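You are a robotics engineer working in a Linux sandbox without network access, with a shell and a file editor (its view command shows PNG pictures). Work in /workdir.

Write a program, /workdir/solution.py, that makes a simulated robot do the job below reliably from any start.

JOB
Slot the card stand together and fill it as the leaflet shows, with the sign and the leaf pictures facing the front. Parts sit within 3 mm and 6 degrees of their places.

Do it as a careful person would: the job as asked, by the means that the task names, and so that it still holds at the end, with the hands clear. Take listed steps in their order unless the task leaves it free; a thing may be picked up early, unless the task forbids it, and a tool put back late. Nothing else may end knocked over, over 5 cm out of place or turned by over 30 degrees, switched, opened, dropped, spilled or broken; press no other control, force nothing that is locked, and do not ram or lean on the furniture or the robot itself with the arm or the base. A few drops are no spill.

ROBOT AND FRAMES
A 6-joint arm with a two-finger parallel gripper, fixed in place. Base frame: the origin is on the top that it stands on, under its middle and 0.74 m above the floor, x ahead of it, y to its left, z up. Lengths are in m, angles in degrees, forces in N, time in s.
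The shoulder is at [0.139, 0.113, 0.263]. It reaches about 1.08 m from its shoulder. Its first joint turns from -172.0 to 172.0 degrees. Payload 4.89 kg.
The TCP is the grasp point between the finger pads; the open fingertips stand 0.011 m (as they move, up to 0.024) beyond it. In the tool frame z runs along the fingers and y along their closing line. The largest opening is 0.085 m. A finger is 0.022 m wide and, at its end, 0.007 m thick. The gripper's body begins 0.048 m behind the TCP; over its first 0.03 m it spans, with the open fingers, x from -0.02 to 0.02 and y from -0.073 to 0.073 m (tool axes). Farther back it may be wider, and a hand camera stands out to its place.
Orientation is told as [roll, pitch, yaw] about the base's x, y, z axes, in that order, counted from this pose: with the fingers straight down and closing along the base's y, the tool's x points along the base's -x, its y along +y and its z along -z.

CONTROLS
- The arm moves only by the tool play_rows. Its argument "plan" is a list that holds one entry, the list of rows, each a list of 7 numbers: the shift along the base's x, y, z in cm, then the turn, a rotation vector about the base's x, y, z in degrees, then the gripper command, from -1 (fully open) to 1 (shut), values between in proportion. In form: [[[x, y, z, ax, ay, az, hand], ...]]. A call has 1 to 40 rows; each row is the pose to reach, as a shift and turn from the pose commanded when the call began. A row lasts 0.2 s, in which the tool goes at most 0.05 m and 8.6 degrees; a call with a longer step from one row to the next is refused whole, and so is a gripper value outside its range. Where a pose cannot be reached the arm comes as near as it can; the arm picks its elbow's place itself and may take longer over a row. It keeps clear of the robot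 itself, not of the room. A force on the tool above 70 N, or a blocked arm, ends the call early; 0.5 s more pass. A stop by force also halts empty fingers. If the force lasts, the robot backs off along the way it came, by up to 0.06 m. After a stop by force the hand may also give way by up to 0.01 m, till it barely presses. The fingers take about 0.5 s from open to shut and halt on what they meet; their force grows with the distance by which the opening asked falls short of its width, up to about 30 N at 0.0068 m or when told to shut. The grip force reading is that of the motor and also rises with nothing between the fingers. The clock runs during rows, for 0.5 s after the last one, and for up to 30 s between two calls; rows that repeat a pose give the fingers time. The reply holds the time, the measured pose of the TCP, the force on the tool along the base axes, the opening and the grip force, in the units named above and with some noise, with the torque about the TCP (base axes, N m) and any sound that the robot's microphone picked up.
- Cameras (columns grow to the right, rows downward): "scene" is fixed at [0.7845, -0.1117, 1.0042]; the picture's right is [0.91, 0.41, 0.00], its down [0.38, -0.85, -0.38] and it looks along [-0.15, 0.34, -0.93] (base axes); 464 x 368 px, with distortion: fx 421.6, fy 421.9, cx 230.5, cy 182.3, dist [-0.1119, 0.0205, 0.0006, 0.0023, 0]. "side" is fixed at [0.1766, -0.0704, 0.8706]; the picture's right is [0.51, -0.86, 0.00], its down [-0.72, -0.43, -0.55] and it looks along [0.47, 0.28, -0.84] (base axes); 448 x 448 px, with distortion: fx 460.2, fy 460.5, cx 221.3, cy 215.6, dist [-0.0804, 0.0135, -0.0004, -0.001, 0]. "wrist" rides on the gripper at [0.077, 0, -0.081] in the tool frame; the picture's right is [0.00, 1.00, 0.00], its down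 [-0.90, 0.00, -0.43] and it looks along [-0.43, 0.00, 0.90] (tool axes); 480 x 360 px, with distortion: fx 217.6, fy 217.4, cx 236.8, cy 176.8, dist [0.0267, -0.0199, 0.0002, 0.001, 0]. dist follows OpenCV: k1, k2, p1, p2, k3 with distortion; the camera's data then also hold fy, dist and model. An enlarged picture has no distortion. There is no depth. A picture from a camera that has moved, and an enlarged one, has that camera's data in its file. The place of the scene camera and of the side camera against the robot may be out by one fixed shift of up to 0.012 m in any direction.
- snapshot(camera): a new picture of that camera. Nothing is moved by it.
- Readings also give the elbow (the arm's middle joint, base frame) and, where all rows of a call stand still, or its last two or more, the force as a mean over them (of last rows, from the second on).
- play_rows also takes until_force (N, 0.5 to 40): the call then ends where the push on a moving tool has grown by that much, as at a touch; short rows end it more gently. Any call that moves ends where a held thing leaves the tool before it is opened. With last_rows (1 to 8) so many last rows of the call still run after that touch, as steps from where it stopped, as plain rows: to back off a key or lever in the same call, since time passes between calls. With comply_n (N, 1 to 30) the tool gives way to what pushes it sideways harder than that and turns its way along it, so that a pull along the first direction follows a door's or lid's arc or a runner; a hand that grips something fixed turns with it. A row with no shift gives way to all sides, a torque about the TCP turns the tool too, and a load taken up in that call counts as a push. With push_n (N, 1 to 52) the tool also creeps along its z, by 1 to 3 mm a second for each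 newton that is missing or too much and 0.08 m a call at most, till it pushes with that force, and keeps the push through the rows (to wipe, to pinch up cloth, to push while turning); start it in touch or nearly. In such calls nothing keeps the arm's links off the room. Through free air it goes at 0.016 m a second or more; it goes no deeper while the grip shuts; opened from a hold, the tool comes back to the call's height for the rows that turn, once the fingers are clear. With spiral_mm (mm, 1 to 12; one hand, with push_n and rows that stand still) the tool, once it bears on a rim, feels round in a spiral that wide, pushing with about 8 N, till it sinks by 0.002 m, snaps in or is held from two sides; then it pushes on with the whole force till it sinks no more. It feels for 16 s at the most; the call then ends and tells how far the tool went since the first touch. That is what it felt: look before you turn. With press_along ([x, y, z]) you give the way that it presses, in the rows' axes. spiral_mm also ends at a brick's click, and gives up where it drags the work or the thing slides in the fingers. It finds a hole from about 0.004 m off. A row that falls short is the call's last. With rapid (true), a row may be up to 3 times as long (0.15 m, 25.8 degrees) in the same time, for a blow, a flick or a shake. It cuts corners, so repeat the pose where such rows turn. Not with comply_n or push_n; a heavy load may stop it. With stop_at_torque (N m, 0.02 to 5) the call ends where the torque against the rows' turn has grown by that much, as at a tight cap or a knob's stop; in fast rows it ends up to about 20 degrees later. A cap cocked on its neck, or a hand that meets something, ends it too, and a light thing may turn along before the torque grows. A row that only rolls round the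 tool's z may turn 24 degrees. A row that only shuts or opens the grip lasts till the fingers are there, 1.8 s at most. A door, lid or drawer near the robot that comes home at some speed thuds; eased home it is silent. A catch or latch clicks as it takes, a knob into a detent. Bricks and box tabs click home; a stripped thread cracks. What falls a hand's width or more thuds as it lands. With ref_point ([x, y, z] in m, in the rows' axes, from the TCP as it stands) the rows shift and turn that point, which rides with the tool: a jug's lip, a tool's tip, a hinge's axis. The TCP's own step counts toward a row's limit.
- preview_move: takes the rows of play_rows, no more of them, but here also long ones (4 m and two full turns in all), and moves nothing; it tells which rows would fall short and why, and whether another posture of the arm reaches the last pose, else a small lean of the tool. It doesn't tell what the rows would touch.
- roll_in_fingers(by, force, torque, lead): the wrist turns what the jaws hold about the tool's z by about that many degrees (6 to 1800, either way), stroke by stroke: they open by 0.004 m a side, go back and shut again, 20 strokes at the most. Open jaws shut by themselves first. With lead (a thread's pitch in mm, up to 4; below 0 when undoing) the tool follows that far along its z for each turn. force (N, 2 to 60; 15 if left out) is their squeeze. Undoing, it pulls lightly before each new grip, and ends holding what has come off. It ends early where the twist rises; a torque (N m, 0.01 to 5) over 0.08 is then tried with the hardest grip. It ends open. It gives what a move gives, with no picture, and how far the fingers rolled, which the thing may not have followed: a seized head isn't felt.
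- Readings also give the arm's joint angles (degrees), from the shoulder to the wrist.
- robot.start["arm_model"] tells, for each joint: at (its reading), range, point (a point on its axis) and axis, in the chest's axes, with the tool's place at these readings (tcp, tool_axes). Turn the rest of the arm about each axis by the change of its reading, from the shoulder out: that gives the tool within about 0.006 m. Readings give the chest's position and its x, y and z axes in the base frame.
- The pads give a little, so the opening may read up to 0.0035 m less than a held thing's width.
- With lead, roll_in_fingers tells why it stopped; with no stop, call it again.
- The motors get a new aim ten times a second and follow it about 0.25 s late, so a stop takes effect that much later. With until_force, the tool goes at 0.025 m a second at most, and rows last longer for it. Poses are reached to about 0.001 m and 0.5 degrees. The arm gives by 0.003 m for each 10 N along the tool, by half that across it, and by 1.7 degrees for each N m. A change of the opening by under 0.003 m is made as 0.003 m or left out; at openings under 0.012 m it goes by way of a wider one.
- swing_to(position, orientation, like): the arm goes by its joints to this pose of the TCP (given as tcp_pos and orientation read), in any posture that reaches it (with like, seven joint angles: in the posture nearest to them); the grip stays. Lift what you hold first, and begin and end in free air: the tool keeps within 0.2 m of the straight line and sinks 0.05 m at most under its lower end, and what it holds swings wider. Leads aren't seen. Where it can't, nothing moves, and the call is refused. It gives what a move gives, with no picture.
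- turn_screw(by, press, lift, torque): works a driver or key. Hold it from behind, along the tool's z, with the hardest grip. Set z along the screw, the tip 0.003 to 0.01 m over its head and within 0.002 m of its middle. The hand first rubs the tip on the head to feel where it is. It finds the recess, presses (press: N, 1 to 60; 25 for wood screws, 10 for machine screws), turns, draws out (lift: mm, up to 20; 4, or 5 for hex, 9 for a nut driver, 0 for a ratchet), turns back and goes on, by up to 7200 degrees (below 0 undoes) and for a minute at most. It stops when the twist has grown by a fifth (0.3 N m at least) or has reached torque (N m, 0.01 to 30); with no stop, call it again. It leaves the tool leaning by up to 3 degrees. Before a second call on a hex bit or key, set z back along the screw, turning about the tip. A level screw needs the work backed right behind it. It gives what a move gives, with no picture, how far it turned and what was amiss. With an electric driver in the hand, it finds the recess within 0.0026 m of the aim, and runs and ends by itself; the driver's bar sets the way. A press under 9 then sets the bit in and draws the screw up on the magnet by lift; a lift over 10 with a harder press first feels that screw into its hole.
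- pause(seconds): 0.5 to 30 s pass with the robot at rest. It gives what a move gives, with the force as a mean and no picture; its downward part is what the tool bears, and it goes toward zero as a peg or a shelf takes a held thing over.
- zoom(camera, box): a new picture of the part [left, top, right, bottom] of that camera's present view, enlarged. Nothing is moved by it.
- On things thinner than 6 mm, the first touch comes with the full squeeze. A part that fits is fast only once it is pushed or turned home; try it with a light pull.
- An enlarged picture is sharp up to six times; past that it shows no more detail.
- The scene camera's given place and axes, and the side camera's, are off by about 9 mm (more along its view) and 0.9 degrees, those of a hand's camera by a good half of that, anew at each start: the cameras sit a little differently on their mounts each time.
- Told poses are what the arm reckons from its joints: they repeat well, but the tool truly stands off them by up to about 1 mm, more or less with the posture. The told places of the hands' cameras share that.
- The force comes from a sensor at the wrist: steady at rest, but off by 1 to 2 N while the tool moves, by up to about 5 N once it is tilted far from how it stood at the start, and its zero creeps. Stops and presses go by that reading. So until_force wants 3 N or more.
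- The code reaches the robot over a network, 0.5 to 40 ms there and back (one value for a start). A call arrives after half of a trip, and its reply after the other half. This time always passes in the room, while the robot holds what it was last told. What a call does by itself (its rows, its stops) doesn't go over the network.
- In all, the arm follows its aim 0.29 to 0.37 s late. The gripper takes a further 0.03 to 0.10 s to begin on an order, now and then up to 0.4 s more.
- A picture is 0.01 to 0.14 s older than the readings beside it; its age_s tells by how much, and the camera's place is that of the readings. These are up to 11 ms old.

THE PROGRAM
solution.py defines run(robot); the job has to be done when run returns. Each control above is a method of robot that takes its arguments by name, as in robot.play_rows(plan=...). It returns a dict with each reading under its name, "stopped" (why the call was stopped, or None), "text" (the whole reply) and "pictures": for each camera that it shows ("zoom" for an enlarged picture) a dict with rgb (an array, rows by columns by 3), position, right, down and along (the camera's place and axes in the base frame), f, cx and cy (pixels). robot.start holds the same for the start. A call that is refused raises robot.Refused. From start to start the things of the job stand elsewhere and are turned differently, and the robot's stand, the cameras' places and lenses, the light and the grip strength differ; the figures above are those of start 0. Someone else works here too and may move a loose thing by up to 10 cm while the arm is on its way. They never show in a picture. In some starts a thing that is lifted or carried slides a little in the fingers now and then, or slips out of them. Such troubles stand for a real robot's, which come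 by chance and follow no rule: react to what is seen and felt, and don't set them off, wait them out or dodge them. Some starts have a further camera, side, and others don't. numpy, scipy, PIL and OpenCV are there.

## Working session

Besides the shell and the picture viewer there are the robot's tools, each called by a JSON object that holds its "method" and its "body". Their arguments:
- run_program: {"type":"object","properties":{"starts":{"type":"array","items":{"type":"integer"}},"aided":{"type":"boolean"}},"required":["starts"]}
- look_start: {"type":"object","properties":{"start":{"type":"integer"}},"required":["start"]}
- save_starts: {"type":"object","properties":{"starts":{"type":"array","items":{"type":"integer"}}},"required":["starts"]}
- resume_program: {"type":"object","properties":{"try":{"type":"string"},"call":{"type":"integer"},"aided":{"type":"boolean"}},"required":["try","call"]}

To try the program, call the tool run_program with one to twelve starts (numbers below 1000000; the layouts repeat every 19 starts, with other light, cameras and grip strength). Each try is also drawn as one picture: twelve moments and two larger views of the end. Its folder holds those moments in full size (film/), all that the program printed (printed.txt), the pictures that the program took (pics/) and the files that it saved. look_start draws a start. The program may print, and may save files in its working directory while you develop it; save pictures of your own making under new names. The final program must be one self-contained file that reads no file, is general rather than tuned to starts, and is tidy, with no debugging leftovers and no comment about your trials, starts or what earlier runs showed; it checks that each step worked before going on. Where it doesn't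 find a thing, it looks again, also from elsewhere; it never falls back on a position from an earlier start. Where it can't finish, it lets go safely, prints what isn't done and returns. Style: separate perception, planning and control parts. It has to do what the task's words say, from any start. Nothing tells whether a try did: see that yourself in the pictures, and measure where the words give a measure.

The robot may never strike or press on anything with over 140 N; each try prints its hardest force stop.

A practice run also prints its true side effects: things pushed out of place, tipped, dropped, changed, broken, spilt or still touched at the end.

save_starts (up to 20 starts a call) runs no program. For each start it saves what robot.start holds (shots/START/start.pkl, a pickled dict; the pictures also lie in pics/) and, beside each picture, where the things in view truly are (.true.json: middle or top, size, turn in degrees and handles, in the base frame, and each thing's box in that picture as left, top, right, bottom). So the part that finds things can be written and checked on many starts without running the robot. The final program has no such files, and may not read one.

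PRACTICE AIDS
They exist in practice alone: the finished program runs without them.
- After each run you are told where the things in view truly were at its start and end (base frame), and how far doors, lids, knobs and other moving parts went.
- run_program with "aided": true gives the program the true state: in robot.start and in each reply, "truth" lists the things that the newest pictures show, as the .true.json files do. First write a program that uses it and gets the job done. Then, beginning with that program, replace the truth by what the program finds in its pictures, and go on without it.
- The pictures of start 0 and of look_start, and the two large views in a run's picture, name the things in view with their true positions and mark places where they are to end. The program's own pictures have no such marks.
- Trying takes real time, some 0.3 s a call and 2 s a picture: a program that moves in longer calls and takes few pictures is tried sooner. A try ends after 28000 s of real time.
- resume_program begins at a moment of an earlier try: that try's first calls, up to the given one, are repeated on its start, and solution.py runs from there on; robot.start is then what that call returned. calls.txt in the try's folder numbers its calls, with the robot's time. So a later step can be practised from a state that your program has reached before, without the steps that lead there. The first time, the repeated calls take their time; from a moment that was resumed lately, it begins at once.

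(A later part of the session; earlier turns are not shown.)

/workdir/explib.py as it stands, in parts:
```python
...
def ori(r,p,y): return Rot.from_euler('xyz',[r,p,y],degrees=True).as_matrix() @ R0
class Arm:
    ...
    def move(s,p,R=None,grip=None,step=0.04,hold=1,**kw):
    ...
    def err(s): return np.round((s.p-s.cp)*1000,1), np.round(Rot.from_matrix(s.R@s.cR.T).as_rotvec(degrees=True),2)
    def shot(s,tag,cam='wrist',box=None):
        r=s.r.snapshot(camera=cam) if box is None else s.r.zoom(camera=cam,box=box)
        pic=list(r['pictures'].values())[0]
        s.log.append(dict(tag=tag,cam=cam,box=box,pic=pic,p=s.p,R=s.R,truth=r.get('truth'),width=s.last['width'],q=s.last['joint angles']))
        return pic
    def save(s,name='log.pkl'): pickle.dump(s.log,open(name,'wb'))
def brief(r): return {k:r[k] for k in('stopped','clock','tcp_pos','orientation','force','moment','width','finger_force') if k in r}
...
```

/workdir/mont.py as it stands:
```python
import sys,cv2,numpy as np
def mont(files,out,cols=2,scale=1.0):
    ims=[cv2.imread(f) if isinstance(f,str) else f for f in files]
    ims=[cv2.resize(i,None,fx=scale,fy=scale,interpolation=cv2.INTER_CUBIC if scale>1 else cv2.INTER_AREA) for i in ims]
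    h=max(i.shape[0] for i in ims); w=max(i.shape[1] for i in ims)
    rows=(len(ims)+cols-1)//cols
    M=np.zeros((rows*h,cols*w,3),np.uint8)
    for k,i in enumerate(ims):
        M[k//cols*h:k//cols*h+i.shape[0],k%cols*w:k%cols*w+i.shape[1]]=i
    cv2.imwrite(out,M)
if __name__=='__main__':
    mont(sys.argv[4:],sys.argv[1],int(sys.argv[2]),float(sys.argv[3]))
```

View /workdir/pics/a.png

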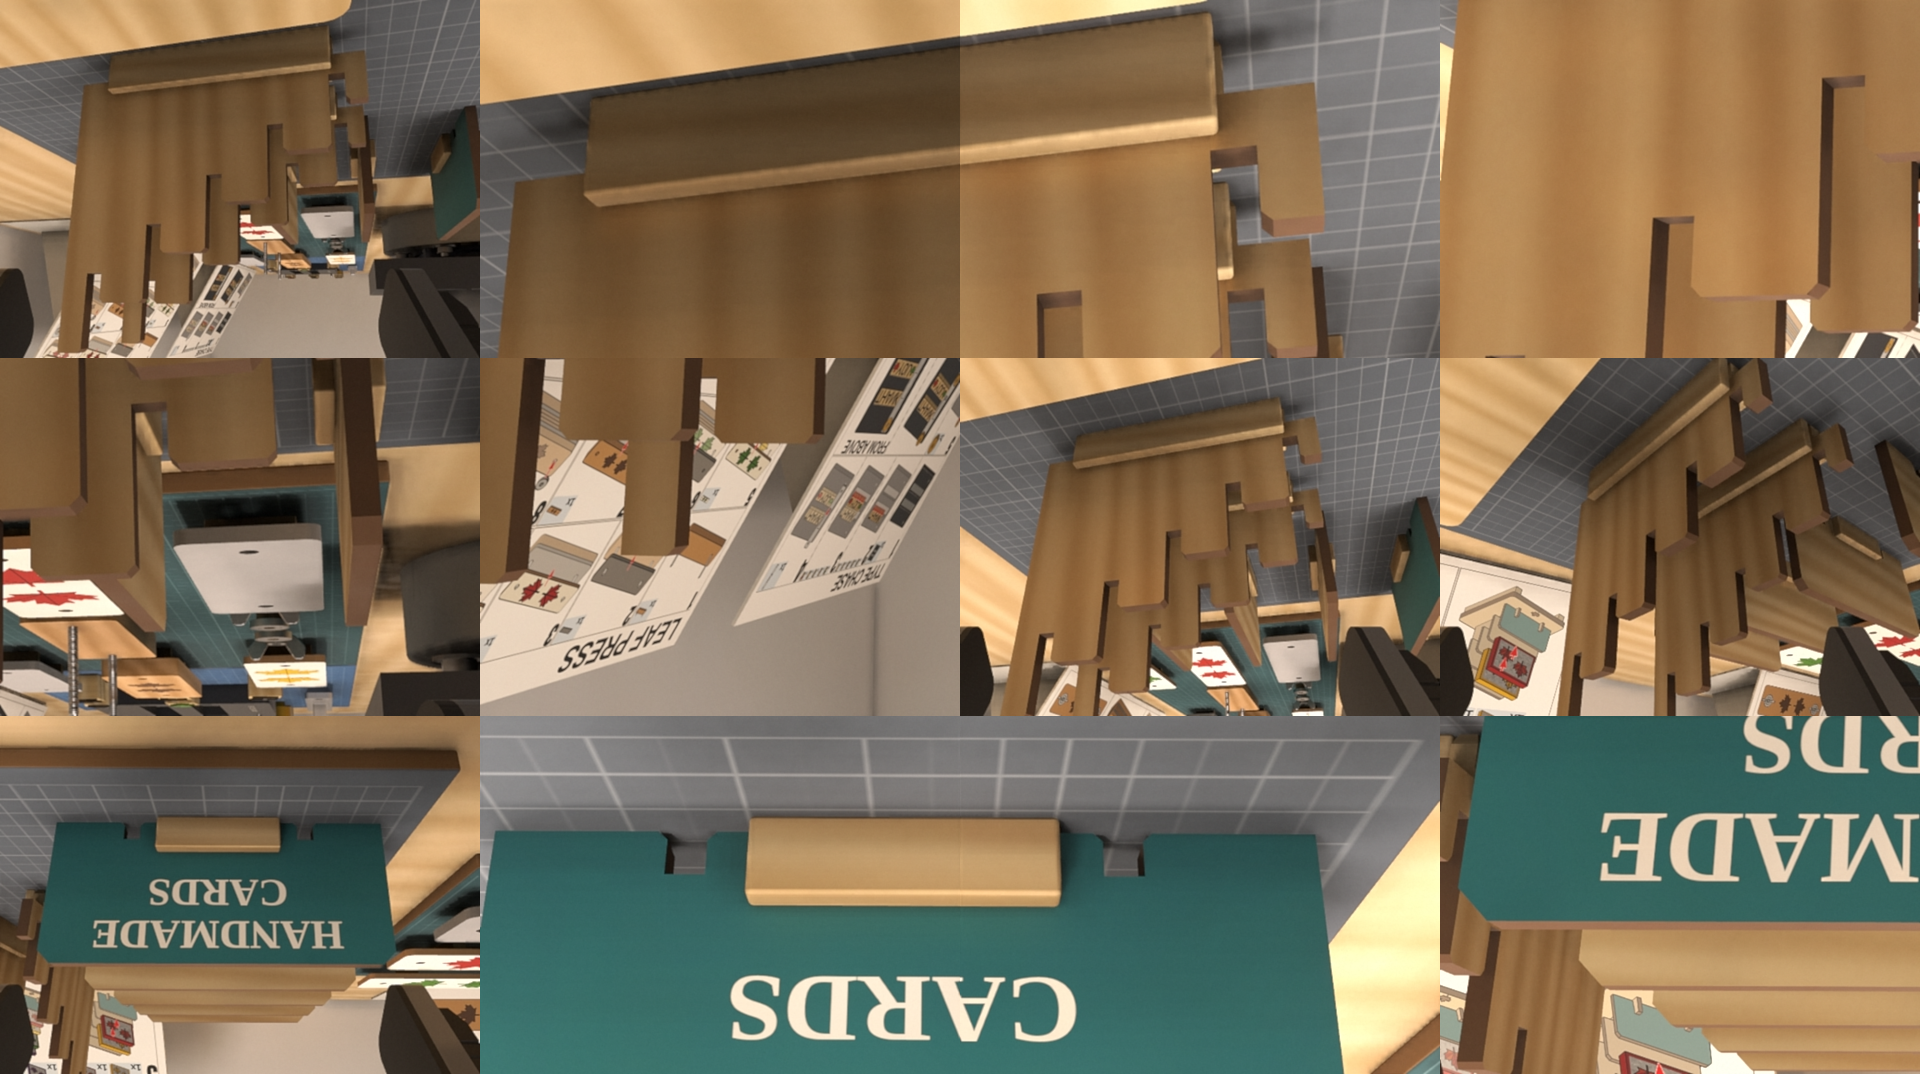

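```bash
cd /workdir; cat > devfit.py <<'EOF'
import numpy as np, cv2, pickle
from scipy.spatial.transform import Rotation as Rot
from scipy.optimize import least_squares
from scipy.ndimage import map_coordinates, gaussian_filter1d
def campose(pic,he=np.zeros(6)):
    R=np.array([pic['right'],pic['down'],pic['along']],float).T
    u,_,vt=np.linalg.svd(R); R=u@vt
    return R@Rot.from_rotvec(he[3:]).as_matrix(), np.array(pic['position'])+R@he[:3]
def proj(pic,P,he=np.zeros(6)):
    R,t=campose(pic,he); q=(P-t)@R; x=q[:,0]/q[:,2]; y=q[:,1]/q[:,2]
    if 'dist' in pic:
        k1,k2,p1,p2,k3=pic['dist']; r2=x*x+y*y; s=1+k1*r2+k2*r2*r2+k3*r2**3
        x,y=x*s+2*p1*x*y+p2*(r2+2*x*x), y*s+p1*(r2+2*y*y)+2*p2*x*y
    return np.c_[pic['f']*x+pic['cx'],pic.get('fy',pic['f'])*y+pic['cy']]
def samples(segs,n=7):
    segs=np.array(segs); t=np.linspace(.15,.85,n)
    P=segs[:,None,0]*(1-t)[None,:,None]+segs[:,None,1]*t[None,:,None]
    T=np.repeat((segs[:,1]-segs[:,0])[:,None],n,1); T/=np.linalg.norm(T,axis=2,keepdims=True)
    return P.reshape(-1,3),T.reshape(-1,3)
def search(pic,P,T,he,rng,pol=0):
    u=proj(pic,P,he); t=proj(pic,P+T*1e-4,he)-u; t/=np.linalg.norm(t,axis=1,keepdims=True); n=np.c_[-t[:,1],t[:,0]]
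    s=np.arange(-rng-2,rng+2.01,.5)
    img=pic['rgb'].astype(np.float32)
    prof=0
    for k in(-1,0,1):
        q=u[:,None]+n[:,None]*s[None,:,None]+k*t[:,None]
        prof=prof+cv2.remap(img,q[...,0].astype(np.float32),q[...,1].astype(np.float32),cv2.INTER_CUBIC)/3
    g3=gaussian_filter1d(prof,1.6,axis=1,order=1)
    g=np.linalg.norm(g3,axis=2)
    if pol: g=g*(np.sign(g3.sum(2))==pol)
    i=np.argmax(g[:,4:-4],1)+4; r=np.arange(len(u))
    a,b,c=g[r,i-1],g[r,i],g[r,i+1]
    off=s[i]+.5*.5*(a-c)/np.minimum(a-2*b+c,-1e-6)
    h,w=img.shape[:2]
    ok=(b>3)&(b>=a)&(b>=c)&(u[:,0]>rng+4)&(u[:,0]<w-rng-4)&(u[:,1]>rng+4)&(u[:,1]<h-rng-4)
    return u+n*off[:,None],n,ok
def rectify(pic,he,o,ex,ey,xr,yr,res=1e-4):
    X,Y=np.meshgrid(np.arange(xr[0],xr[1],res),np.arange(yr[1],yr[0],-res))
    P=np.array(o)+X.reshape(-1,1)*np.array(ex)+Y.reshape(-1,1)*np.array(ey)
    u=proj(pic,P,he).reshape(*X.shape,2).astype(np.float32)
    return cv2.remap(pic['rgb'][:,:,::-1].copy(),u[...,0],u[...,1],cv2.INTER_CUBIC)
def grid(im,xr,yr,res,step=0.01):
    im=im.copy()
    for x in np.arange(np.ceil(xr[0]/step)*step,xr[1],step):
        c=int(round((x-xr[0])/res)); im[::4,c]=(255,255,0); cv2.putText(im,'%d'%round(x*1000),(c+2,12),0,.45,(255,255,255),1)
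    for y in np.arange(np.ceil(yr[0]/step)*step,yr[1],step):
        c=min(im.shape[0]-1,int(round((yr[1]-y)/res))); im[c,::4]=(255,255,0); cv2.putText(im,'%d'%round(y*1000),(2,c-2),0,.45,(255,255,255),1)
    return im
EOF
cat > cal1.py <<'EOF'
from devfit import *
np.set_printoptions(precision=3,suppress=True,linewidth=150)
L=[l for l in pickle.load(open('runs/004_start0/log.pkl','rb')) if l['tag'] in('base','basez')]
def slots(pic):
    g=pic['rgb'].max(2); m=(g<70).astype(np.uint8)
    n,lab,st,c=cv2.connectedComponentsWithStats(m)
    out=[]
    for i in range(1,n):
        if 10<st[i,4]<600:
            ring=cv2.dilate((lab==i).astype(np.uint8),np.ones((9,9)))-cv2.dilate((lab==i).astype(np.uint8),np.ones((5,5)))
            if (g[ring>0]>150).mean()>.9: out.append(c[i])
    return np.array(out)
S0=np.array([[-.035,-.036],[.035,-.036],[-.035,.038],[.035,.038]])
obs=[]
for l in L:
    if l['tag']!='base': continue
    c=slots(l['pic']); u=proj(l['pic'],np.c_[S0+[.66,.231],np.full(4,.039)])
    for k in range(4):
        d=np.linalg.norm(c-u[k],axis=1)
        if d.min()<16: obs.append((l['pic'],k,c[d.argmin()]))
def res(x): return np.concatenate([proj(p,x[6:].reshape(4,3)[k:k+1],x[:6])[0]-c for p,k,c in obs])
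r=least_squares(res,np.r_[np.zeros(6),np.c_[S0+[.66,.231],np.full(4,.039)].ravel()],loss='soft_l1',f_scale=.5,x_scale=1e-3)
print(len(obs),r.x[:6]*1000,r.x[6:].reshape(4,3)*1000,np.std(r.fun))
he=r.x[:6]; np.save('he0.npy',he)
xr=(-.09,.09);yr=(-.09,.09)
cv2.imwrite('pics/a.png',grid(rectify(L[20]['pic'],he,[.66,.231,.039],[1,0,0],[0,1,0],xr,yr,2e-4),xr,yr,2e-4))
EOF
python3 cal1.py
```

```text
43 [ 5.192  2.182  4.968 -0.648 11.897 -6.64 ] [[623.012 195.131  39.715]
 [695.281 195.723  39.704]
 [622.57  269.101  39.459]
 [695.003 269.572  39.401]] 0.3273287657134148
```

View /workdir/pics/a.png

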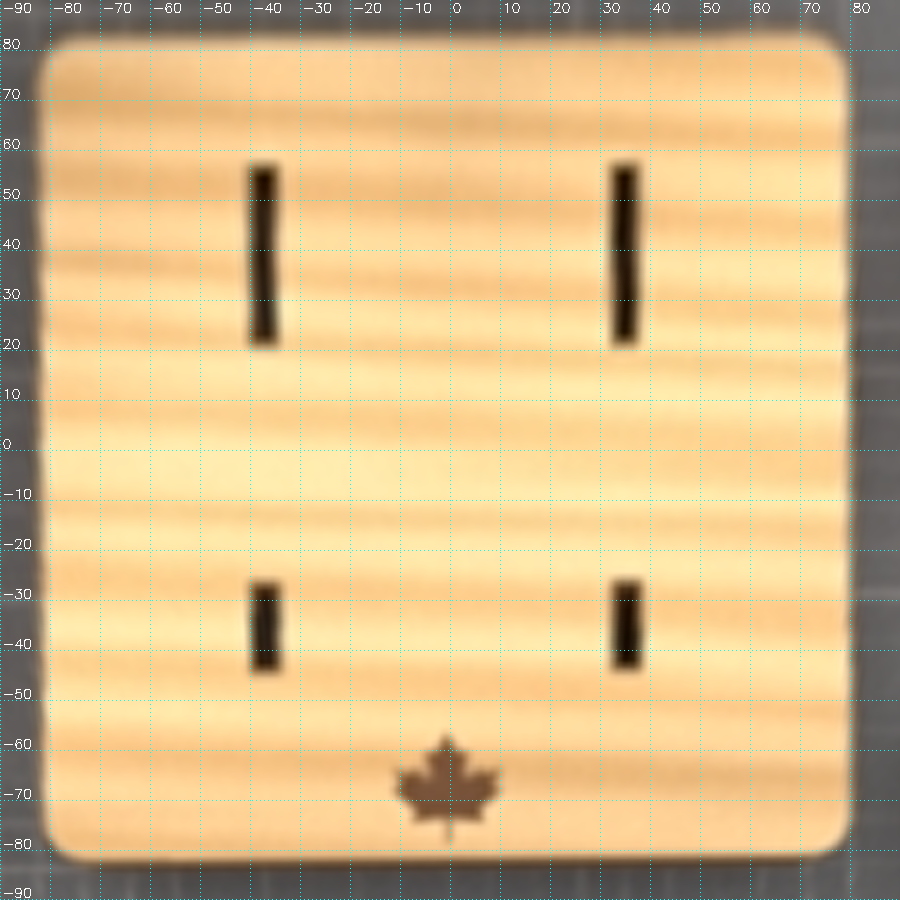

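```bash
cd /workdir; cat > cal2.py <<'EOF'
from devfit import *
np.set_printoptions(precision=3,suppress=True,linewidth=150)
L=[l for l in pickle.load(open('runs/004_start0/log.pkl','rb')) if l['tag'] in('basez',)]
def rect(x0,x1,y0,y1): 
    c=[(x0,y0),(x1,y0),(x1,y1),(x0,y1)]
    return [[(*c[i],0),(*c[(i+1)%4],0)] for i in range(4)]
def model(x):
    bx,by,bz,yaw,sx,w,a0,a1,b0,b1=x[6:16]
    segs=[]
    for s in(-1,1):
        segs+=rect(s*sx-w/2,s*sx+w/2,a0,a1)+rect(s*sx-w/2,s*sx+w/2,b0,b1)
    P,T=samples(segs); R=Rot.from_rotvec([x[16],x[17],yaw]).as_matrix()
    return P@R.T+[bx,by,bz],T@R.T
x=np.r_[np.load('he0.npy'),.659,.231,.0395,.007,.036,.0065,-.045,-.026,.021,.057,0,0]
for rng in(12,6,4):
    P,T=model(x); obs=[search(l['pic'],P,T,x[:6],rng) for l in L]
    def res(x):
        P,T=model(x)
        return np.concatenate([(((proj(l['pic'],P,x[:6])-u)*n).sum(1))[ok] for l,(u,n,ok) in zip(L,obs)]+[[(x[7]-.231)*1e5]])
    r=least_squares(res,x,loss='soft_l1',f_scale=.5,x_scale=1e-3); x=r.x
    print(x*1000,np.median(abs(r.fun)))
P,T=model(x)
for l,(u,n,ok) in zip(L,obs):
    def res(d):
        Q=(P-x[6:9])@Rot.from_rotvec([0,0,d[3]]).as_matrix().T+x[6:9]+d[:3]
        return (((proj(l['pic'],Q,x[:6])-u)*n).sum(1))[ok]
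    r=least_squares(res,np.zeros(4),loss='soft_l1',f_scale=.5,x_scale=1e-3); print(ok.sum(),r.x*1000,np.median(abs(r.fun)).round(2),l['q'])
np.save('he0.npy',x[:6])
EOF
python3 cal2.py
cat > r1.py <<'EOF'
from devfit import *
L=pickle.load(open('runs/004_start0/log.pkl','rb')); he=np.load('he0.npy')
S=[l for l in L if l['tag']=='sidez']
xr=(-.075,.075);yr=(-.005,.14)
cv2.imwrite('pics/a.png',grid(rectify(S[0]['pic'],he,[.5275,.208,.0095],[0,1,0],[0,0,1],xr,yr,1.25e-4),xr,yr,1.25e-4))
S=[l for l in L if l['tag']=='railz']
xr=(-.075,.075);yr=(-.005,.065)
cv2.imwrite('pics/b.png',grid(rectify(S[0]['pic'],he,[.365,.079,.0095],[1,0,0],[0,0,1],xr,yr,1.25e-4),xr,yr,1.25e-4))
EOF
python3 r1.py
```

```text
[  5.355   1.624   5.7    -1.579  10.357  -5.241 658.838 231.     39.705   3.921  35.974   6.161 -44.482 -26.007  20.477  56.969  -1.35   -1.395] 0.25077777165923054
[  5.354   1.626   5.649  -1.553  10.379  -5.601 658.834 231.     39.724   4.189  35.978   6.16  -44.478 -26.023  20.478  56.971  -1.513  -1.908] 0.23358886758802355
[  5.348   1.624   5.609  -1.554  10.418  -5.608 658.831 231.     39.723   4.197  35.984   6.162 -44.486 -26.029  20.482  56.982  -1.485  -1.97 ] 0.23148841864545022
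112 [-0.153 -0.004  0.072 -0.146] 0.1 [9.1, 30.7, 0.0, 98.6, 129.3, 90.0, 9.1]
112 [ 0.108  0.297 -0.082 -0.287] 0.06 [7.4, 46.1, 0.0, 65.4, 86.3, 86.9, 6.5]
112 [-0.144 -0.074  0.275  0.02 ] 0.11 [11.5, 23.5, 0.0, 119.6, 162.3, 93.9, 10.7]
93 [ 0.057 -0.046  0.012 -0.735] 0.08 [8.5, 30.6, 0.0, 98.8, 129.6, 90.0, -36.4]
112 [ 0.02   0.056 -0.021 -0.096] 0.11 [8.1, 31.1, 0.0, 97.8, 129.0, 89.8, -82.1]
54 [-0.133 -0.061  0.022 -0.31 ] 0.27 [10.4, 37.1, 0.0, 97.7, 134.8, 89.8, -79.7]
112 [-0.024 -0.049  0.087  0.45 ] 0.08 [-3.8, 28.3, 0.0, 103.9, 130.9, 70.6, -93.9]
112 [ 0.024 -0.035 -0.149 -0.336] 0.09 [16.0, 35.4, 0.0, 90.7, 121.9, 104.6, -73.4]
84 [ 0.205 -0.107  0.041  0.269] 0.09 [8.4, 32.0, 0.0, 96.2, 128.0, 90.0, -126.8]
102 [-0.101  0.107  0.086  0.22 ] 0.06 [8.8, 32.4, 0.0, 95.5, 127.8, 90.1, -161.3]
112 [-0.023  0.04  -0.338  0.44 ] 0.1 [4.2, 22.9, 0.0, 95.0, 117.7, 89.9, -85.8]
```

View /workdir/pics/a.png

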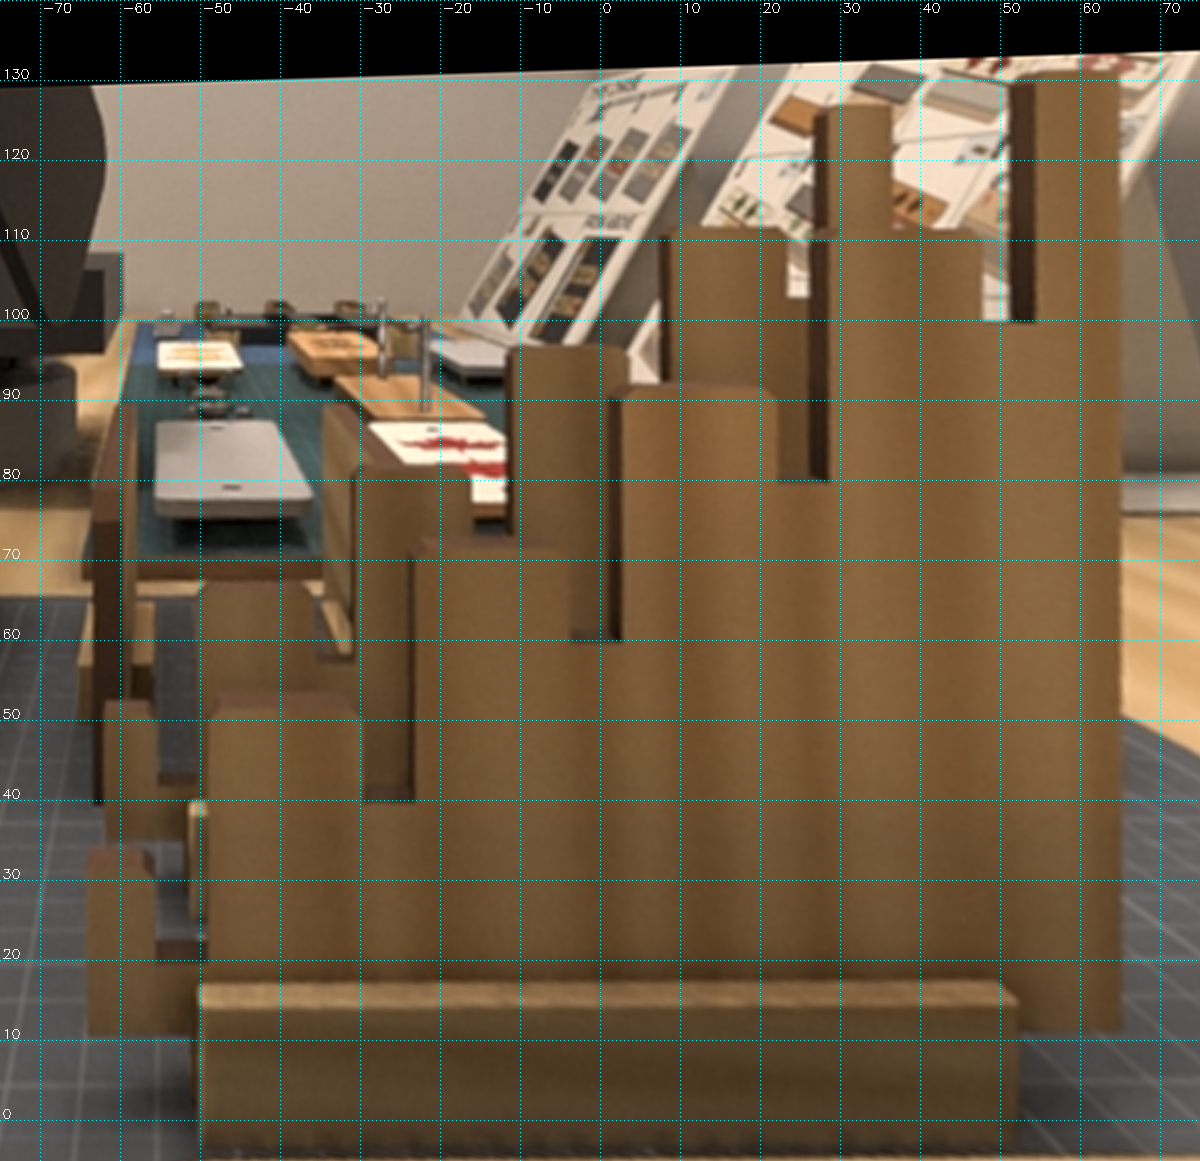

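View /workdir/pics/b.png

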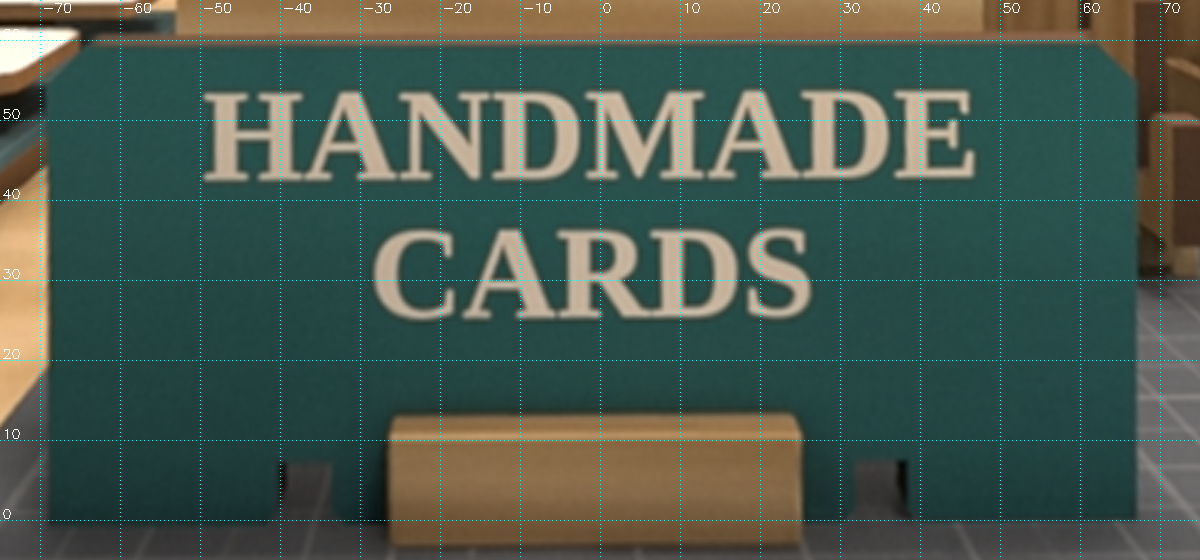

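```bash
cd /workdir; cat > cal3.py <<'EOF'
import devfit
from devfit import *
np.set_printoptions(precision=3,suppress=True,linewidth=150)
LL=pickle.load(open('runs/004_start0/log.pkl','rb'))
def rect(x0,x1,y0,y1): 
    c=[(x0,y0),(x1,y0),(x1,y1),(x0,y1)]
    return [[(*c[i],0),(*c[(i+1)%4],0)] for i in range(4)]
def model(x):
    bx,by,bz,yaw,sx,w,a0,a1,b0,b1=x[6:16]
    segs=[]
    for s in(-1,1):
        segs+=rect(s*sx-w/2,s*sx+w/2,a0,a1)+rect(s*sx-w/2,s*sx+w/2,b0,b1)
    for s in(-1,1):
        for k in range(4):
            segs+=[[(s*x[18],-.07+k*.035,0),(s*x[18],-.035+k*.035,0)]] 
            segs+=[[(-.07+k*.035,x[19] if s<0 else x[20],0),(-.035+k*.035,x[19] if s<0 else x[20],0)]]
    P,T=samples(segs); R=Rot.from_rotvec([x[16],x[17],yaw]).as_matrix()
    return P@R.T+[bx,by,bz],T@R.T
for tag in('base','basez'):
  for gam in(1,2.2):
    L=[dict(l['pic'],rgb=255*(l['pic']['rgb']/255.)**gam) for l in LL if l['tag']==tag]
    x=np.r_[np.load('he0.npy'),.6588,.231,.0397,.004,.036,.0065,-.0445,-.026,.0205,.057,0,0,.08,-.0815,.0815]
    for rng in(4,3):
        P,T=model(x); obs=[search(l,P,T,x[:6],rng) for l in L]
        def res(x):
            P,T=model(x)
            return np.concatenate([(((proj(l,P,x[:6])-u)*n).sum(1))[ok] for l,(u,n,ok) in zip(L,obs)]+[[(x[7]-.231)*1e5]])
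        r=least_squares(res,x,loss='soft_l1',f_scale=.3,x_scale=1e-3); x=r.x
    print(tag,gam,x[6:]*1000,np.median(abs(r.fun)))
EOF
python3 cal3.py
python3 -c "
import json,glob
print({(t['name'],tuple(t['foot_top_z']),tuple(t['size'])) for f in glob.glob('shots/*/pics/*.true.json') for t in json.load(open(f))['things']})"
cat explib.py - > solution.py <<'EOF'
def run(robot):
    a=Arm(robot)
    g=lambda w: 1-2*w/0.085
    a.move([0.524,0.0,0.30],ori(0,0,90.24),grip=g(0.03))
    a.move([0.524,0.218,0.2]); a.shot('pre')
    a.move([0.524,0.218,0.0915],step=.02); print(brief(a.last)); a.shot('at'); a.shot('at','scene',[130,120,230,220]); a.shot('at','side',[120,170,260,310])
    a.move(a.cp,grip=1,hold=3); print(brief(a.last)); a.shot('grip')
    a.move([0.524,0.218,0.15],step=.01); print(brief(a.last)); a.shot('lift')
    a.move([0.6228,0.218,0.18]); a.move([0.6228,0.2473,0.15]); print(brief(a.last),a.err())
    a.shot('over'); a.shot('over',box=[180,30,300,120]);a.shot('over',box=[180,110,300,200]);a.shot('over',box=[180,190,300,280]);a.shot('over',box=[180,270,300,360])
    a.shot('over','side'); a.shot('over','scene')
    a.shot('over','side',[160,150,240,230]); a.shot('over','scene',[180,150,260,230])
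    for z in (0.13,0.123):
        a.move([0.6228,0.2473,z],step=.01); print(brief(a.last),a.err())
    r=a.move([0.6228,0.2473,0.105],step=.002,until_force=5); print(r['text'])
    print(brief(robot.pause(seconds=.5)))
    a.shot('in'); a.shot('in','side',[160,150,240,230]); a.shot('in','scene',[180,150,260,230])
    a.save()
EOF
```

```text
base 1 [658.819 231.     39.663   4.707  36.067   5.641 -44.399 -26.282  20.715  56.743   1.016  -0.639  80.37  -81.555  82.06 ] 0.11557625901380911
base 2.2 [658.834 231.     39.631   4.604  35.968   6.474 -44.636 -25.86   20.277  57.02    0.469  -0.299  79.943 -81.164  81.659] 0.10514958630281016
basez 1 [658.832 231.     39.765   4.513  35.942   6.15  -44.449 -26.014  20.446  56.91   -1.694  -2.762  80.043 -81.356  81.838] 0.20382690240774828
basez 2.2 [658.835 231.     39.764   4.5    35.919   6.408 -44.551 -25.894  20.297  57.003  -1.523  -2.568  79.908 -81.248  81.688] 0.18849988247166655
{('stepped side', (0.009, 0.141), (0.006, 0.13, 0.132)), ('plain rail', (0.009, 0.069), (0.136, 0.006, 0.06)), ('card stand leaflet', (0.0, 0.265), (0.42, 0.193, 0.265)), ('stand base', (0.009, 0.039), (0.16, 0.163, 0.03)), ('felt pad', (0.021, 0.027), (0.18, 0.054, 0.006)), ('wing nut', (0.009, 0.028), (0.036, 0.014, 0.019)), ('purple card box', (0.009, 0.087), (0.108, 0.015, 0.078)), ('green card box', (0.009, 0.087), (0.108, 0.015, 0.078)), ('leaf press leaflet', (0.0, 0.265), (0.42, 0.193, 0.265)), ('yellow card box', (0.009, 0.087), (0.108, 0.015, 0.078)), ('grey project board', (0.0, 0.027), (0.76, 0.33, 0.027)), ('red leaf blotter', (0.021, 0.026), (0.18, 0.054, 0.005)), ('green leaf blotter', (0.021, 0.026), (0.18, 0.054, 0.005)), ('sign rail', (0.009, 0.069), (0.136, 0.006, 0.06)), ('red card box', (0.009, 0.087), (0.108, 0.015, 0.078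))}
```

{"method": "run_program", "body": {"starts": [0], "aided": true}}

```text
start 0: the program ran to its end; ended at 20 s after 29 calls; force stops 0; side effects: stand side0 is still touched; picture: runs/005_start0/film.png
truly, at the start (base frame, m): stand base middle [0.66, 0.231, 0.024], turned 0.0 degrees; stepped side middle [0.525, 0.208, 0.075], turned 0.0 degrees; stepped side middle [0.47, 0.208, 0.075], turned 0.0 degrees; sign rail middle [0.365, 0.082, 0.039], turned 0.0 degrees; plain rail middle [0.365, 0.142, 0.039], turned 0.0 degrees; plain rail middle [0.365, 0.202, 0.039], turned 0.0 degrees; plain rail middle [0.365, 0.262, 0.039], turned 0.0 degrees; plain rail middle [0.365, 0.322, 0.039], turned 0.0 degrees; red card box middle [0.965, 0.137, 0.048], turned 0.0 degrees; yellow card box middle [0.825, 0.267, 0.048], turned 0.0 degrees; green card box middle [0.825, 0.137, 0.048], turned 0.0 degrees; purple card box middle [0.965, 0.267, 0.048], turned 0.0 degrees
truly, at the end (base frame, m): stand base middle [0.66, 0.23, 0.024], turned 0.0 degrees; stepped side middle [0.624, 0.237, 0.094], turned 0.0 degrees; stepped side middle [0.47, 0.208, 0.075], turned 0.0 degrees; sign rail middle [0.365, 0.082, 0.039], turned 0.0 degrees; plain rail middle [0.365, 0.142, 0.039], turned 0.0 degrees; plain rail middle [0.365, 0.202, 0.039], turned 0.0 degrees; plain rail middle [0.365, 0.262, 0.039], turned 0.0 degrees; plain rail middle [0.365, 0.322, 0.039], turned 0.0 degrees; red card box middle [0.965, 0.137, 0.048], turned 0.0 degrees; yellow card box middle [0.825, 0.267, 0.048], turned 0.0 degrees; green card box middle [0.825, 0.137, 0.048], turned 0.0 degrees; purple card box middle [0.965, 0.267, 0.048], turned 0.0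 degrees; grey project board middle [0.66, 0.207, 0.014], turned 0.0 degrees; card stand leaflet middle [0.636, 0.524, 0.133], turned 8.0 degrees
{'stopped': None, 'clock': 7.4, 'tcp_pos': [0.5235, 0.2175, 0.0915], 'orientation': [0.0, -0.1, 90.1], 'force': [-0.8, -0.6, 0.6], 'moment': [0.09, -0.11, 0.01], 'width': 0.0295, 'finger_force': 0.1}
{'stopped': None, 'clock': 9.1, 'tcp_pos': [0.5239, 0.2175, 0.0918], 'orientation': [-0.2, -0.1, 90.1], 'force': [1.6, -0.3, 1.5], 'moment': [0.05, -0.21, 0.04], 'width': 0.0059, 'finger_force': 28.4}
{'stopped': None, 'clock': 11.2, 'tcp_pos': [0.5235, 0.2173, 0.15], 'orientation': [0.1, -0.1, 90.1], 'force': [-0.1, 0.0, 0.0], 'moment': [0.0, 0.01, 0.01], 'width': 0.0059, 'finger_force': 28.4}
{'stopped': None, 'clock': 13.9, 'tcp_pos': [0.6226, 0.2467, 0.1499], 'orientation': [0.0, -0.1, 90.1], 'force': [0.4, -0.6, 0.7], 'moment': [0.08, 0.04, 0.01], 'width': 0.0059, 'finger_force': 28.8} (array([-0.2, -0.6, -0.1]), array([ 0.1 ,  0.  , -0.14]))
{'stopped': None, 'clock': 15.3, 'tcp_pos': [0.6227, 0.2468, 0.1297], 'orientation': [0.0, -0.1, 90.1], 'force': [-0.9, 0.6, 0.5], 'moment': [-0.09, -0.13, 0.03], 'width': 0.0059, 'finger_force': 28.4} (array([-0.1, -0.5, -0.3]), array([ 0.1 ,  0.  , -0.14]))
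{'stopped': None, 'clock': 16.3, 'tcp_pos': [0.623, 0.2468, 0.1229], 'orientation': [0.0, -0.1, 90.1], 'force': [-0.5, 0.9, 0.2], 'moment': [-0.12, -0.07, 0.02], 'width': 0.0059, 'finger_force': 28.1} (array([ 0.2, -0.5, -0.1]), array([ 0.1 ,  0.  , -0.14]))
clock: 18.6
tcp_pos: [0.6231, 0.2469, 0.1105]
orientation: [0.0, 0.0, 90.1]
force: [-1.0, -0.1, 2.0]
moment: [0.01, -0.2, 0.06]
width: 0.0059
finger_force: 29.1
joint angles: [11.1, 31.2, 0.0, 103.2, 134.3, 89.9, -79.0]
elbow: [0.275, 0.0489, 0.6268]
joints allow a turn about the tool's z of: [250.0, -90.0]
chest position: [0.0001, 0.0001, 0.2632]
chest axes: [[1.0, 0.0, 0.0], [0.0, 1.0, 0.0], [0.0, 0.0, 1.0]]
stopped in row 9: the force on the tool changed by as much as was asked; the commanded pose now lies on the row's line, as far along as the tool got
{'stopped': None, 'clock': 19.7, 'tcp_pos': [0.6231, 0.2469, 0.1105], 'orientation': [0.0, 0.0, 90.1], 'force': [-0.9, -0.1, 1.5], 'moment': [0.0, -0.16, 0.05], 'width': 0.0059, 'finger_force': 28.2}
```

```bash
cd /workdir; python3 -c "
import pickle,cv2
from mont import mont
L=pickle.load(open('runs/005_start0/log.pkl','rb'))
ims=[l['pic']['rgb'][:,:,::-1].copy() for l in L]
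print([(i,l['tag'],l['cam']) for i,l in enumerate(L)])
mont([ims[i] for i in (1,2,3,6,7,8,9,10,11,13,14,15)],'pics/a.png',4,1.0)
"
```

```text
[(0, 'pre', 'wrist'), (1, 'at', 'wrist'), (2, 'at', 'scene'), (3, 'at', 'side'), (4, 'grip', 'wrist'), (5, 'lift', 'wrist'), (6, 'over', 'wrist'), (7, 'over', 'wrist'), (8, 'over', 'wrist'), (9, 'over', 'wrist'), (10, 'over', 'wrist'), (11, 'over', 'side'), (12, 'over', 'scene'), (13, 'over', 'side'), (14, 'over', 'scene'), (15, 'in', 'wrist'), (16, 'in', 'side'), (17, 'in', 'scene')]
```

View /workdir/pics/a.png

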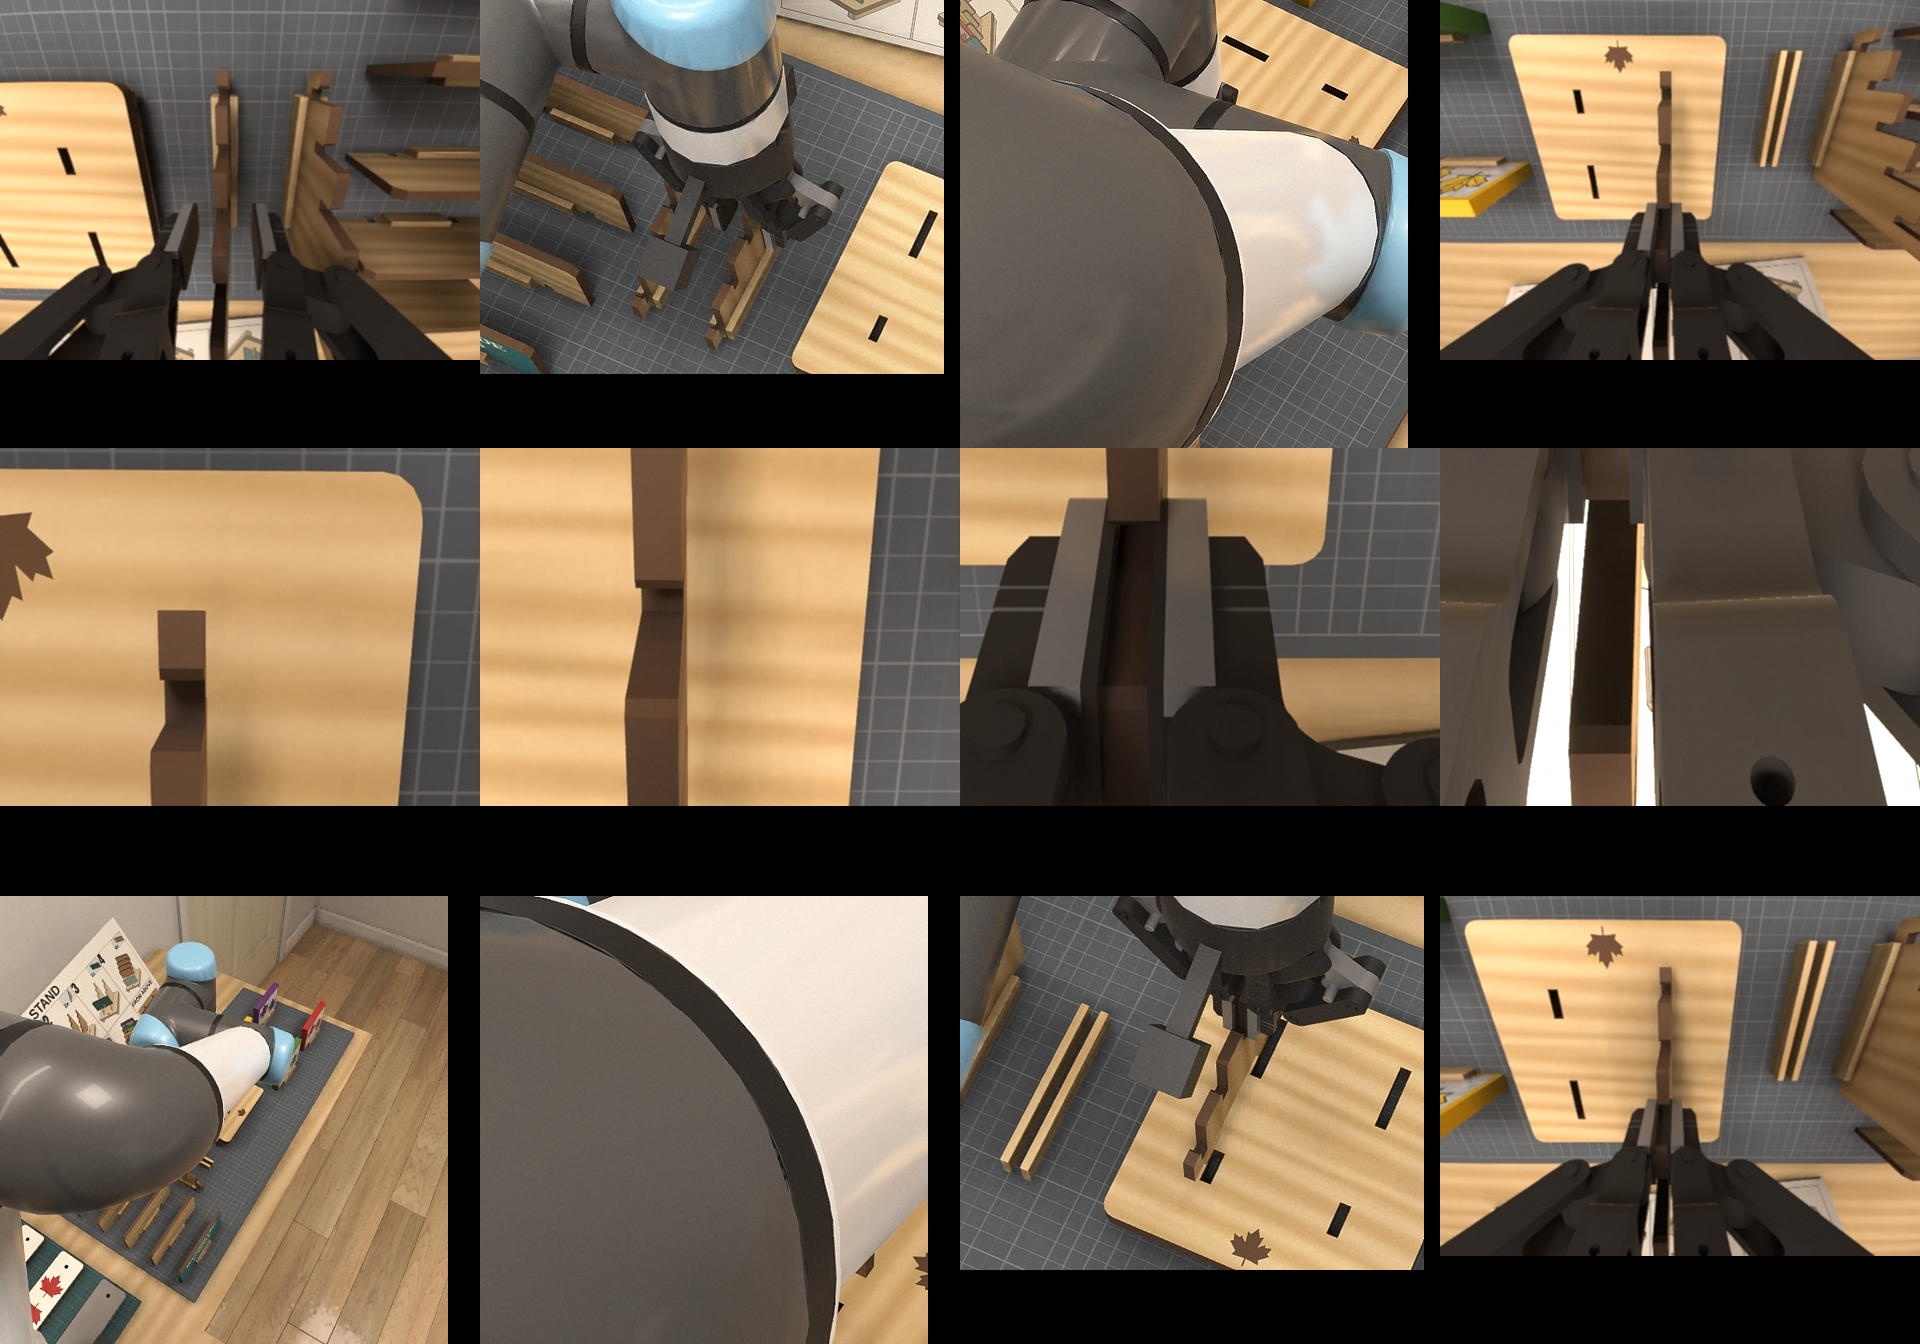

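```bash
cd /workdir; cat explib.py - > solution.py <<'EOF'
def run(robot):
    a=Arm(robot)
    g=lambda w: 1-2*w/0.085
    yaw=0.25
    Rz=Rot.from_euler('z',yaw,degrees=True).as_matrix()
    W=lambda x,y,z: np.array([.65883,.231,.0397])+Rz@np.array([x,y,z])/1000
    def fine(p):
        a.move(p)
        for _ in range(2):
            e=np.array(p)-a.p
            if np.abs(e[:2]).max()>.00025: a.move(a.cp+e*[1,1,0])
    def cycle(tag,src,dst,yw,op,lift,depth,shots):
        a.move([a.cp[0],a.cp[1],0.26]); a.move([src[0],src[1],0.26],ori(0,0,yw+yaw),grip=g(op))
        a.move([src[0],src[1],src[2]+.06]); a.shot(tag+'pre'); a.shot(tag+'pre',box=[140,30,340,230])
        a.move(src,step=.02); a.move(a.cp,grip=1,hold=3); print(tag,'grip',brief(a.last))
        a.move(src+[0,0,.03],step=.01); a.move([src[0],src[1],lift]); a.move([dst[0],dst[1],lift])
        fine(dst+[0,0,depth]); a.shot(tag+'over')
        for b in shots: a.shot(tag+'over',box=b)
        r=a.move(a.cp-[0,0,depth+.004],step=.004,until_force=5); print(tag,'down',np.round((a.p-dst)*1000,1),brief(r))
        print('   ',brief(robot.pause(seconds=.5)))
        a.shot(tag+'in')
        a.move(a.cp,grip=g(op-.008),hold=2); a.move(a.cp+[0,0,.06],step=.02); a.shot(tag+'after')
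    S=[[180,40,300,130],[170,110,310,215]]
    Rs=[[180,0,300,90],[170,80,310,185],[180,260,300,350]]
    cycle('s0',W(-135,-13,51.8),W(-36,16.25,51.8+19),90,.03,.17,.016,S)
    cycle('s1',W(-190,-13,51.8),W(36,16.25,51.8+19),90,.03,.25,.016,S)
    for k in range(5):
        cycle('r%d'%k,W(-295,-149+60*k,33),W(0,6.25-52+26*k,64+20*k),0,.026,.25,.036,Rs)
    for k,(x,y) in enumerate([(305,-94),(165,36),(165,-94),(305,36)]):
        cycle('b%d'%k,W(x,y,54),W(0,6.25-39+26*k,40.3+84+20*k),0,.034,.31,.046,Rs)
    a.move([0.6,0.1,0.33]); a.shot('end'); a.move([0.66,0.1,0.3],ori(0,0,90)); a.shot('end'); a.move([0.5,-0.1,0.33]);a.shot('end','scene',[180,120,310,250])
    a.save()
EOF
```

```text
(no output)
```

{"method": "run_program", "body": {"starts": [0], "aided": true}}

```text
start 0: the program ran to its end; ended at 264 s after 253 calls; force stops 0; side effects: none; picture: runs/006_start0/film.png
truly, at the start (base frame, m): stand base middle [0.66, 0.231, 0.024], turned 0.0 degrees; stepped side middle [0.525, 0.208, 0.075], turned 0.0 degrees; stepped side middle [0.47, 0.208, 0.075], turned 0.0 degrees; sign rail middle [0.365, 0.082, 0.039], turned 0.0 degrees; plain rail middle [0.365, 0.142, 0.039], turned 0.0 degrees; plain rail middle [0.365, 0.202, 0.039], turned 0.0 degrees; plain rail middle [0.365, 0.262, 0.039], turned 0.0 degrees; plain rail middle [0.365, 0.322, 0.039], turned 0.0 degrees; red card box middle [0.965, 0.137, 0.048], turned 0.0 degrees; yellow card box middle [0.825, 0.267, 0.048], turned 0.0 degrees; green card box middle [0.825, 0.137, 0.048], turned 0.0 degrees; purple card box middle [0.965, 0.267, 0.048], turned 0.0 degrees
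truly, at the end (base frame, m): stand base middle [0.66, 0.23, 0.024], turned 0.0 degrees; stepped side middle [0.624, 0.237, 0.094], turned 0.0 degrees; stepped side middle [0.696, 0.237, 0.094], turned 0.0 degrees; sign rail middle [0.66, 0.184, 0.07], turned 0.0 degrees; plain rail middle [0.66, 0.211, 0.09], turned 0.0 degrees; plain rail middle [0.66, 0.236, 0.11], turned 0.0 degrees; plain rail middle [0.66, 0.262, 0.13], turned 0.0 degrees; plain rail middle [0.66, 0.288, 0.15], turned 0.0 degrees; red card box middle [0.677, 0.197, 0.119], turned 1.0 degrees; yellow card box middle [0.661, 0.223, 0.139], turned 0.0 degrees; green card box middle [0.66, 0.249, 0.159], turned 0.0 degrees; purple card box middle [0.827, 0.277, 0.062], turned -180.0 degrees
], 'orientation': [0.5, -0.6, 0.3], 'force': [-1.1, -0.1, -0.3], 'moment': [0.01, -0.14, 0.01], 'width': 0.0148, 'finger_force': 30.0}
b1 grip {'stopped': None, 'clock': 196.4, 'tcp_pos': [0.8231, 0.2673, 0.0951], 'orientation': [-0.4, -0.2, 0.3], 'force': [0.3, 0.8, 1.4], 'moment': [-0.07, 0.06, 0.0], 'width': 0.0148, 'finger_force': 30.0}
b1 down [-0.2 -0.2  2.1] {'stopped': "stopped in row 14: the force on the tool changed by as much as was asked; the commanded pose now lies on the row's line, as far along as the tool got", 'clock': 208.4, 'tcp_pos': [0.6587, 0.2241, 0.1861], 'orientation': [-0.4, -0.2, 0.3], 'force': [-1.0, 0.0, 1.7], 'moment': [0.02, -0.12, 0.01], 'width': 0.0148, 'finger_force': 29.7}
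    {'stopped': None, 'clock': 209.4, 'tcp_pos': [0.6587, 0.2241, 0.1861], 'orientation': [-0.4, -0.2, 0.3], 'force': [-0.7, 0.4, 1.5], 'moment': [-0.03, -0.09, 0.01], 'width': 0.0148, 'finger_force': 30.0}
b2 grip {'stopped': None, 'clock': 220.0, 'tcp_pos': [0.8242, 0.1377, 0.0937], 'orientation': [-0.1, -0.1, 0.3], 'force': [-0.9, 0.6, 1.6], 'moment': [-0.07, -0.12, 0.01], 'width': 0.0148, 'finger_force': 29.6}
b2 down [0.6 0.1 0.6] {'stopped': "stopped in row 14: the force on the tool changed by as much as was asked; the commanded pose now lies on the row's line, as far along as the tool got", 'clock': 230.0, 'tcp_pos': [0.6593, 0.2503, 0.2046], 'orientation': [-0.1, -0.1, 0.3], 'force': [-0.5, 0.9, 1.7], 'moment': [-0.11, -0.04, -0.01], 'width': 0.0148, 'finger_force': 30.2}
    {'stopped': None, 'clock': 231.0, 'tcp_pos': [0.6593, 0.2503, 0.2046], 'orientation': [-0.1, -0.1, 0.3], 'force': [-0.5, 0.9, 0.9], 'moment': [-0.1, -0.06, 0.0], 'width': 0.0148, 'finger_force': 29.9}
b3 grip {'stopped': None, 'clock': 241.7, 'tcp_pos': [0.9114, 0.2656, 0.0937], 'orientation': [0.2, 0.0, 0.4], 'force': [-1.5, 2.2, 1.1], 'moment': [0.18, -0.06, 0.06], 'width': 0.0151, 'finger_force': 29.8}
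b3 down [-0.   0.4  0.1] {'stopped': "stopped in row 4: the force on the tool changed by as much as was asked; the commanded pose now lies on the row's line, as far along as the tool got", 'clock': 252.2, 'tcp_pos': [0.6586, 0.2766, 0.2241], 'orientation': [0.1, -0.4, 0.3], 'force': [-1.2, 0.3, 1.7], 'moment': [-0.04, -0.14, 0.02], 'width': 0.0148, 'finger_force': 29.6}
    {'stopped': None, 'clock': 253.2, 'tcp_pos': [0.6586, 0.2766, 0.2241], 'orientation': [0.1, -0.4, 0.3], 'force': [-1.2, 0.4, 1.3], 'moment': [-0.04, -0.12, 0.02], 'width': 0.0148, 'finger_force': 29.3}
```

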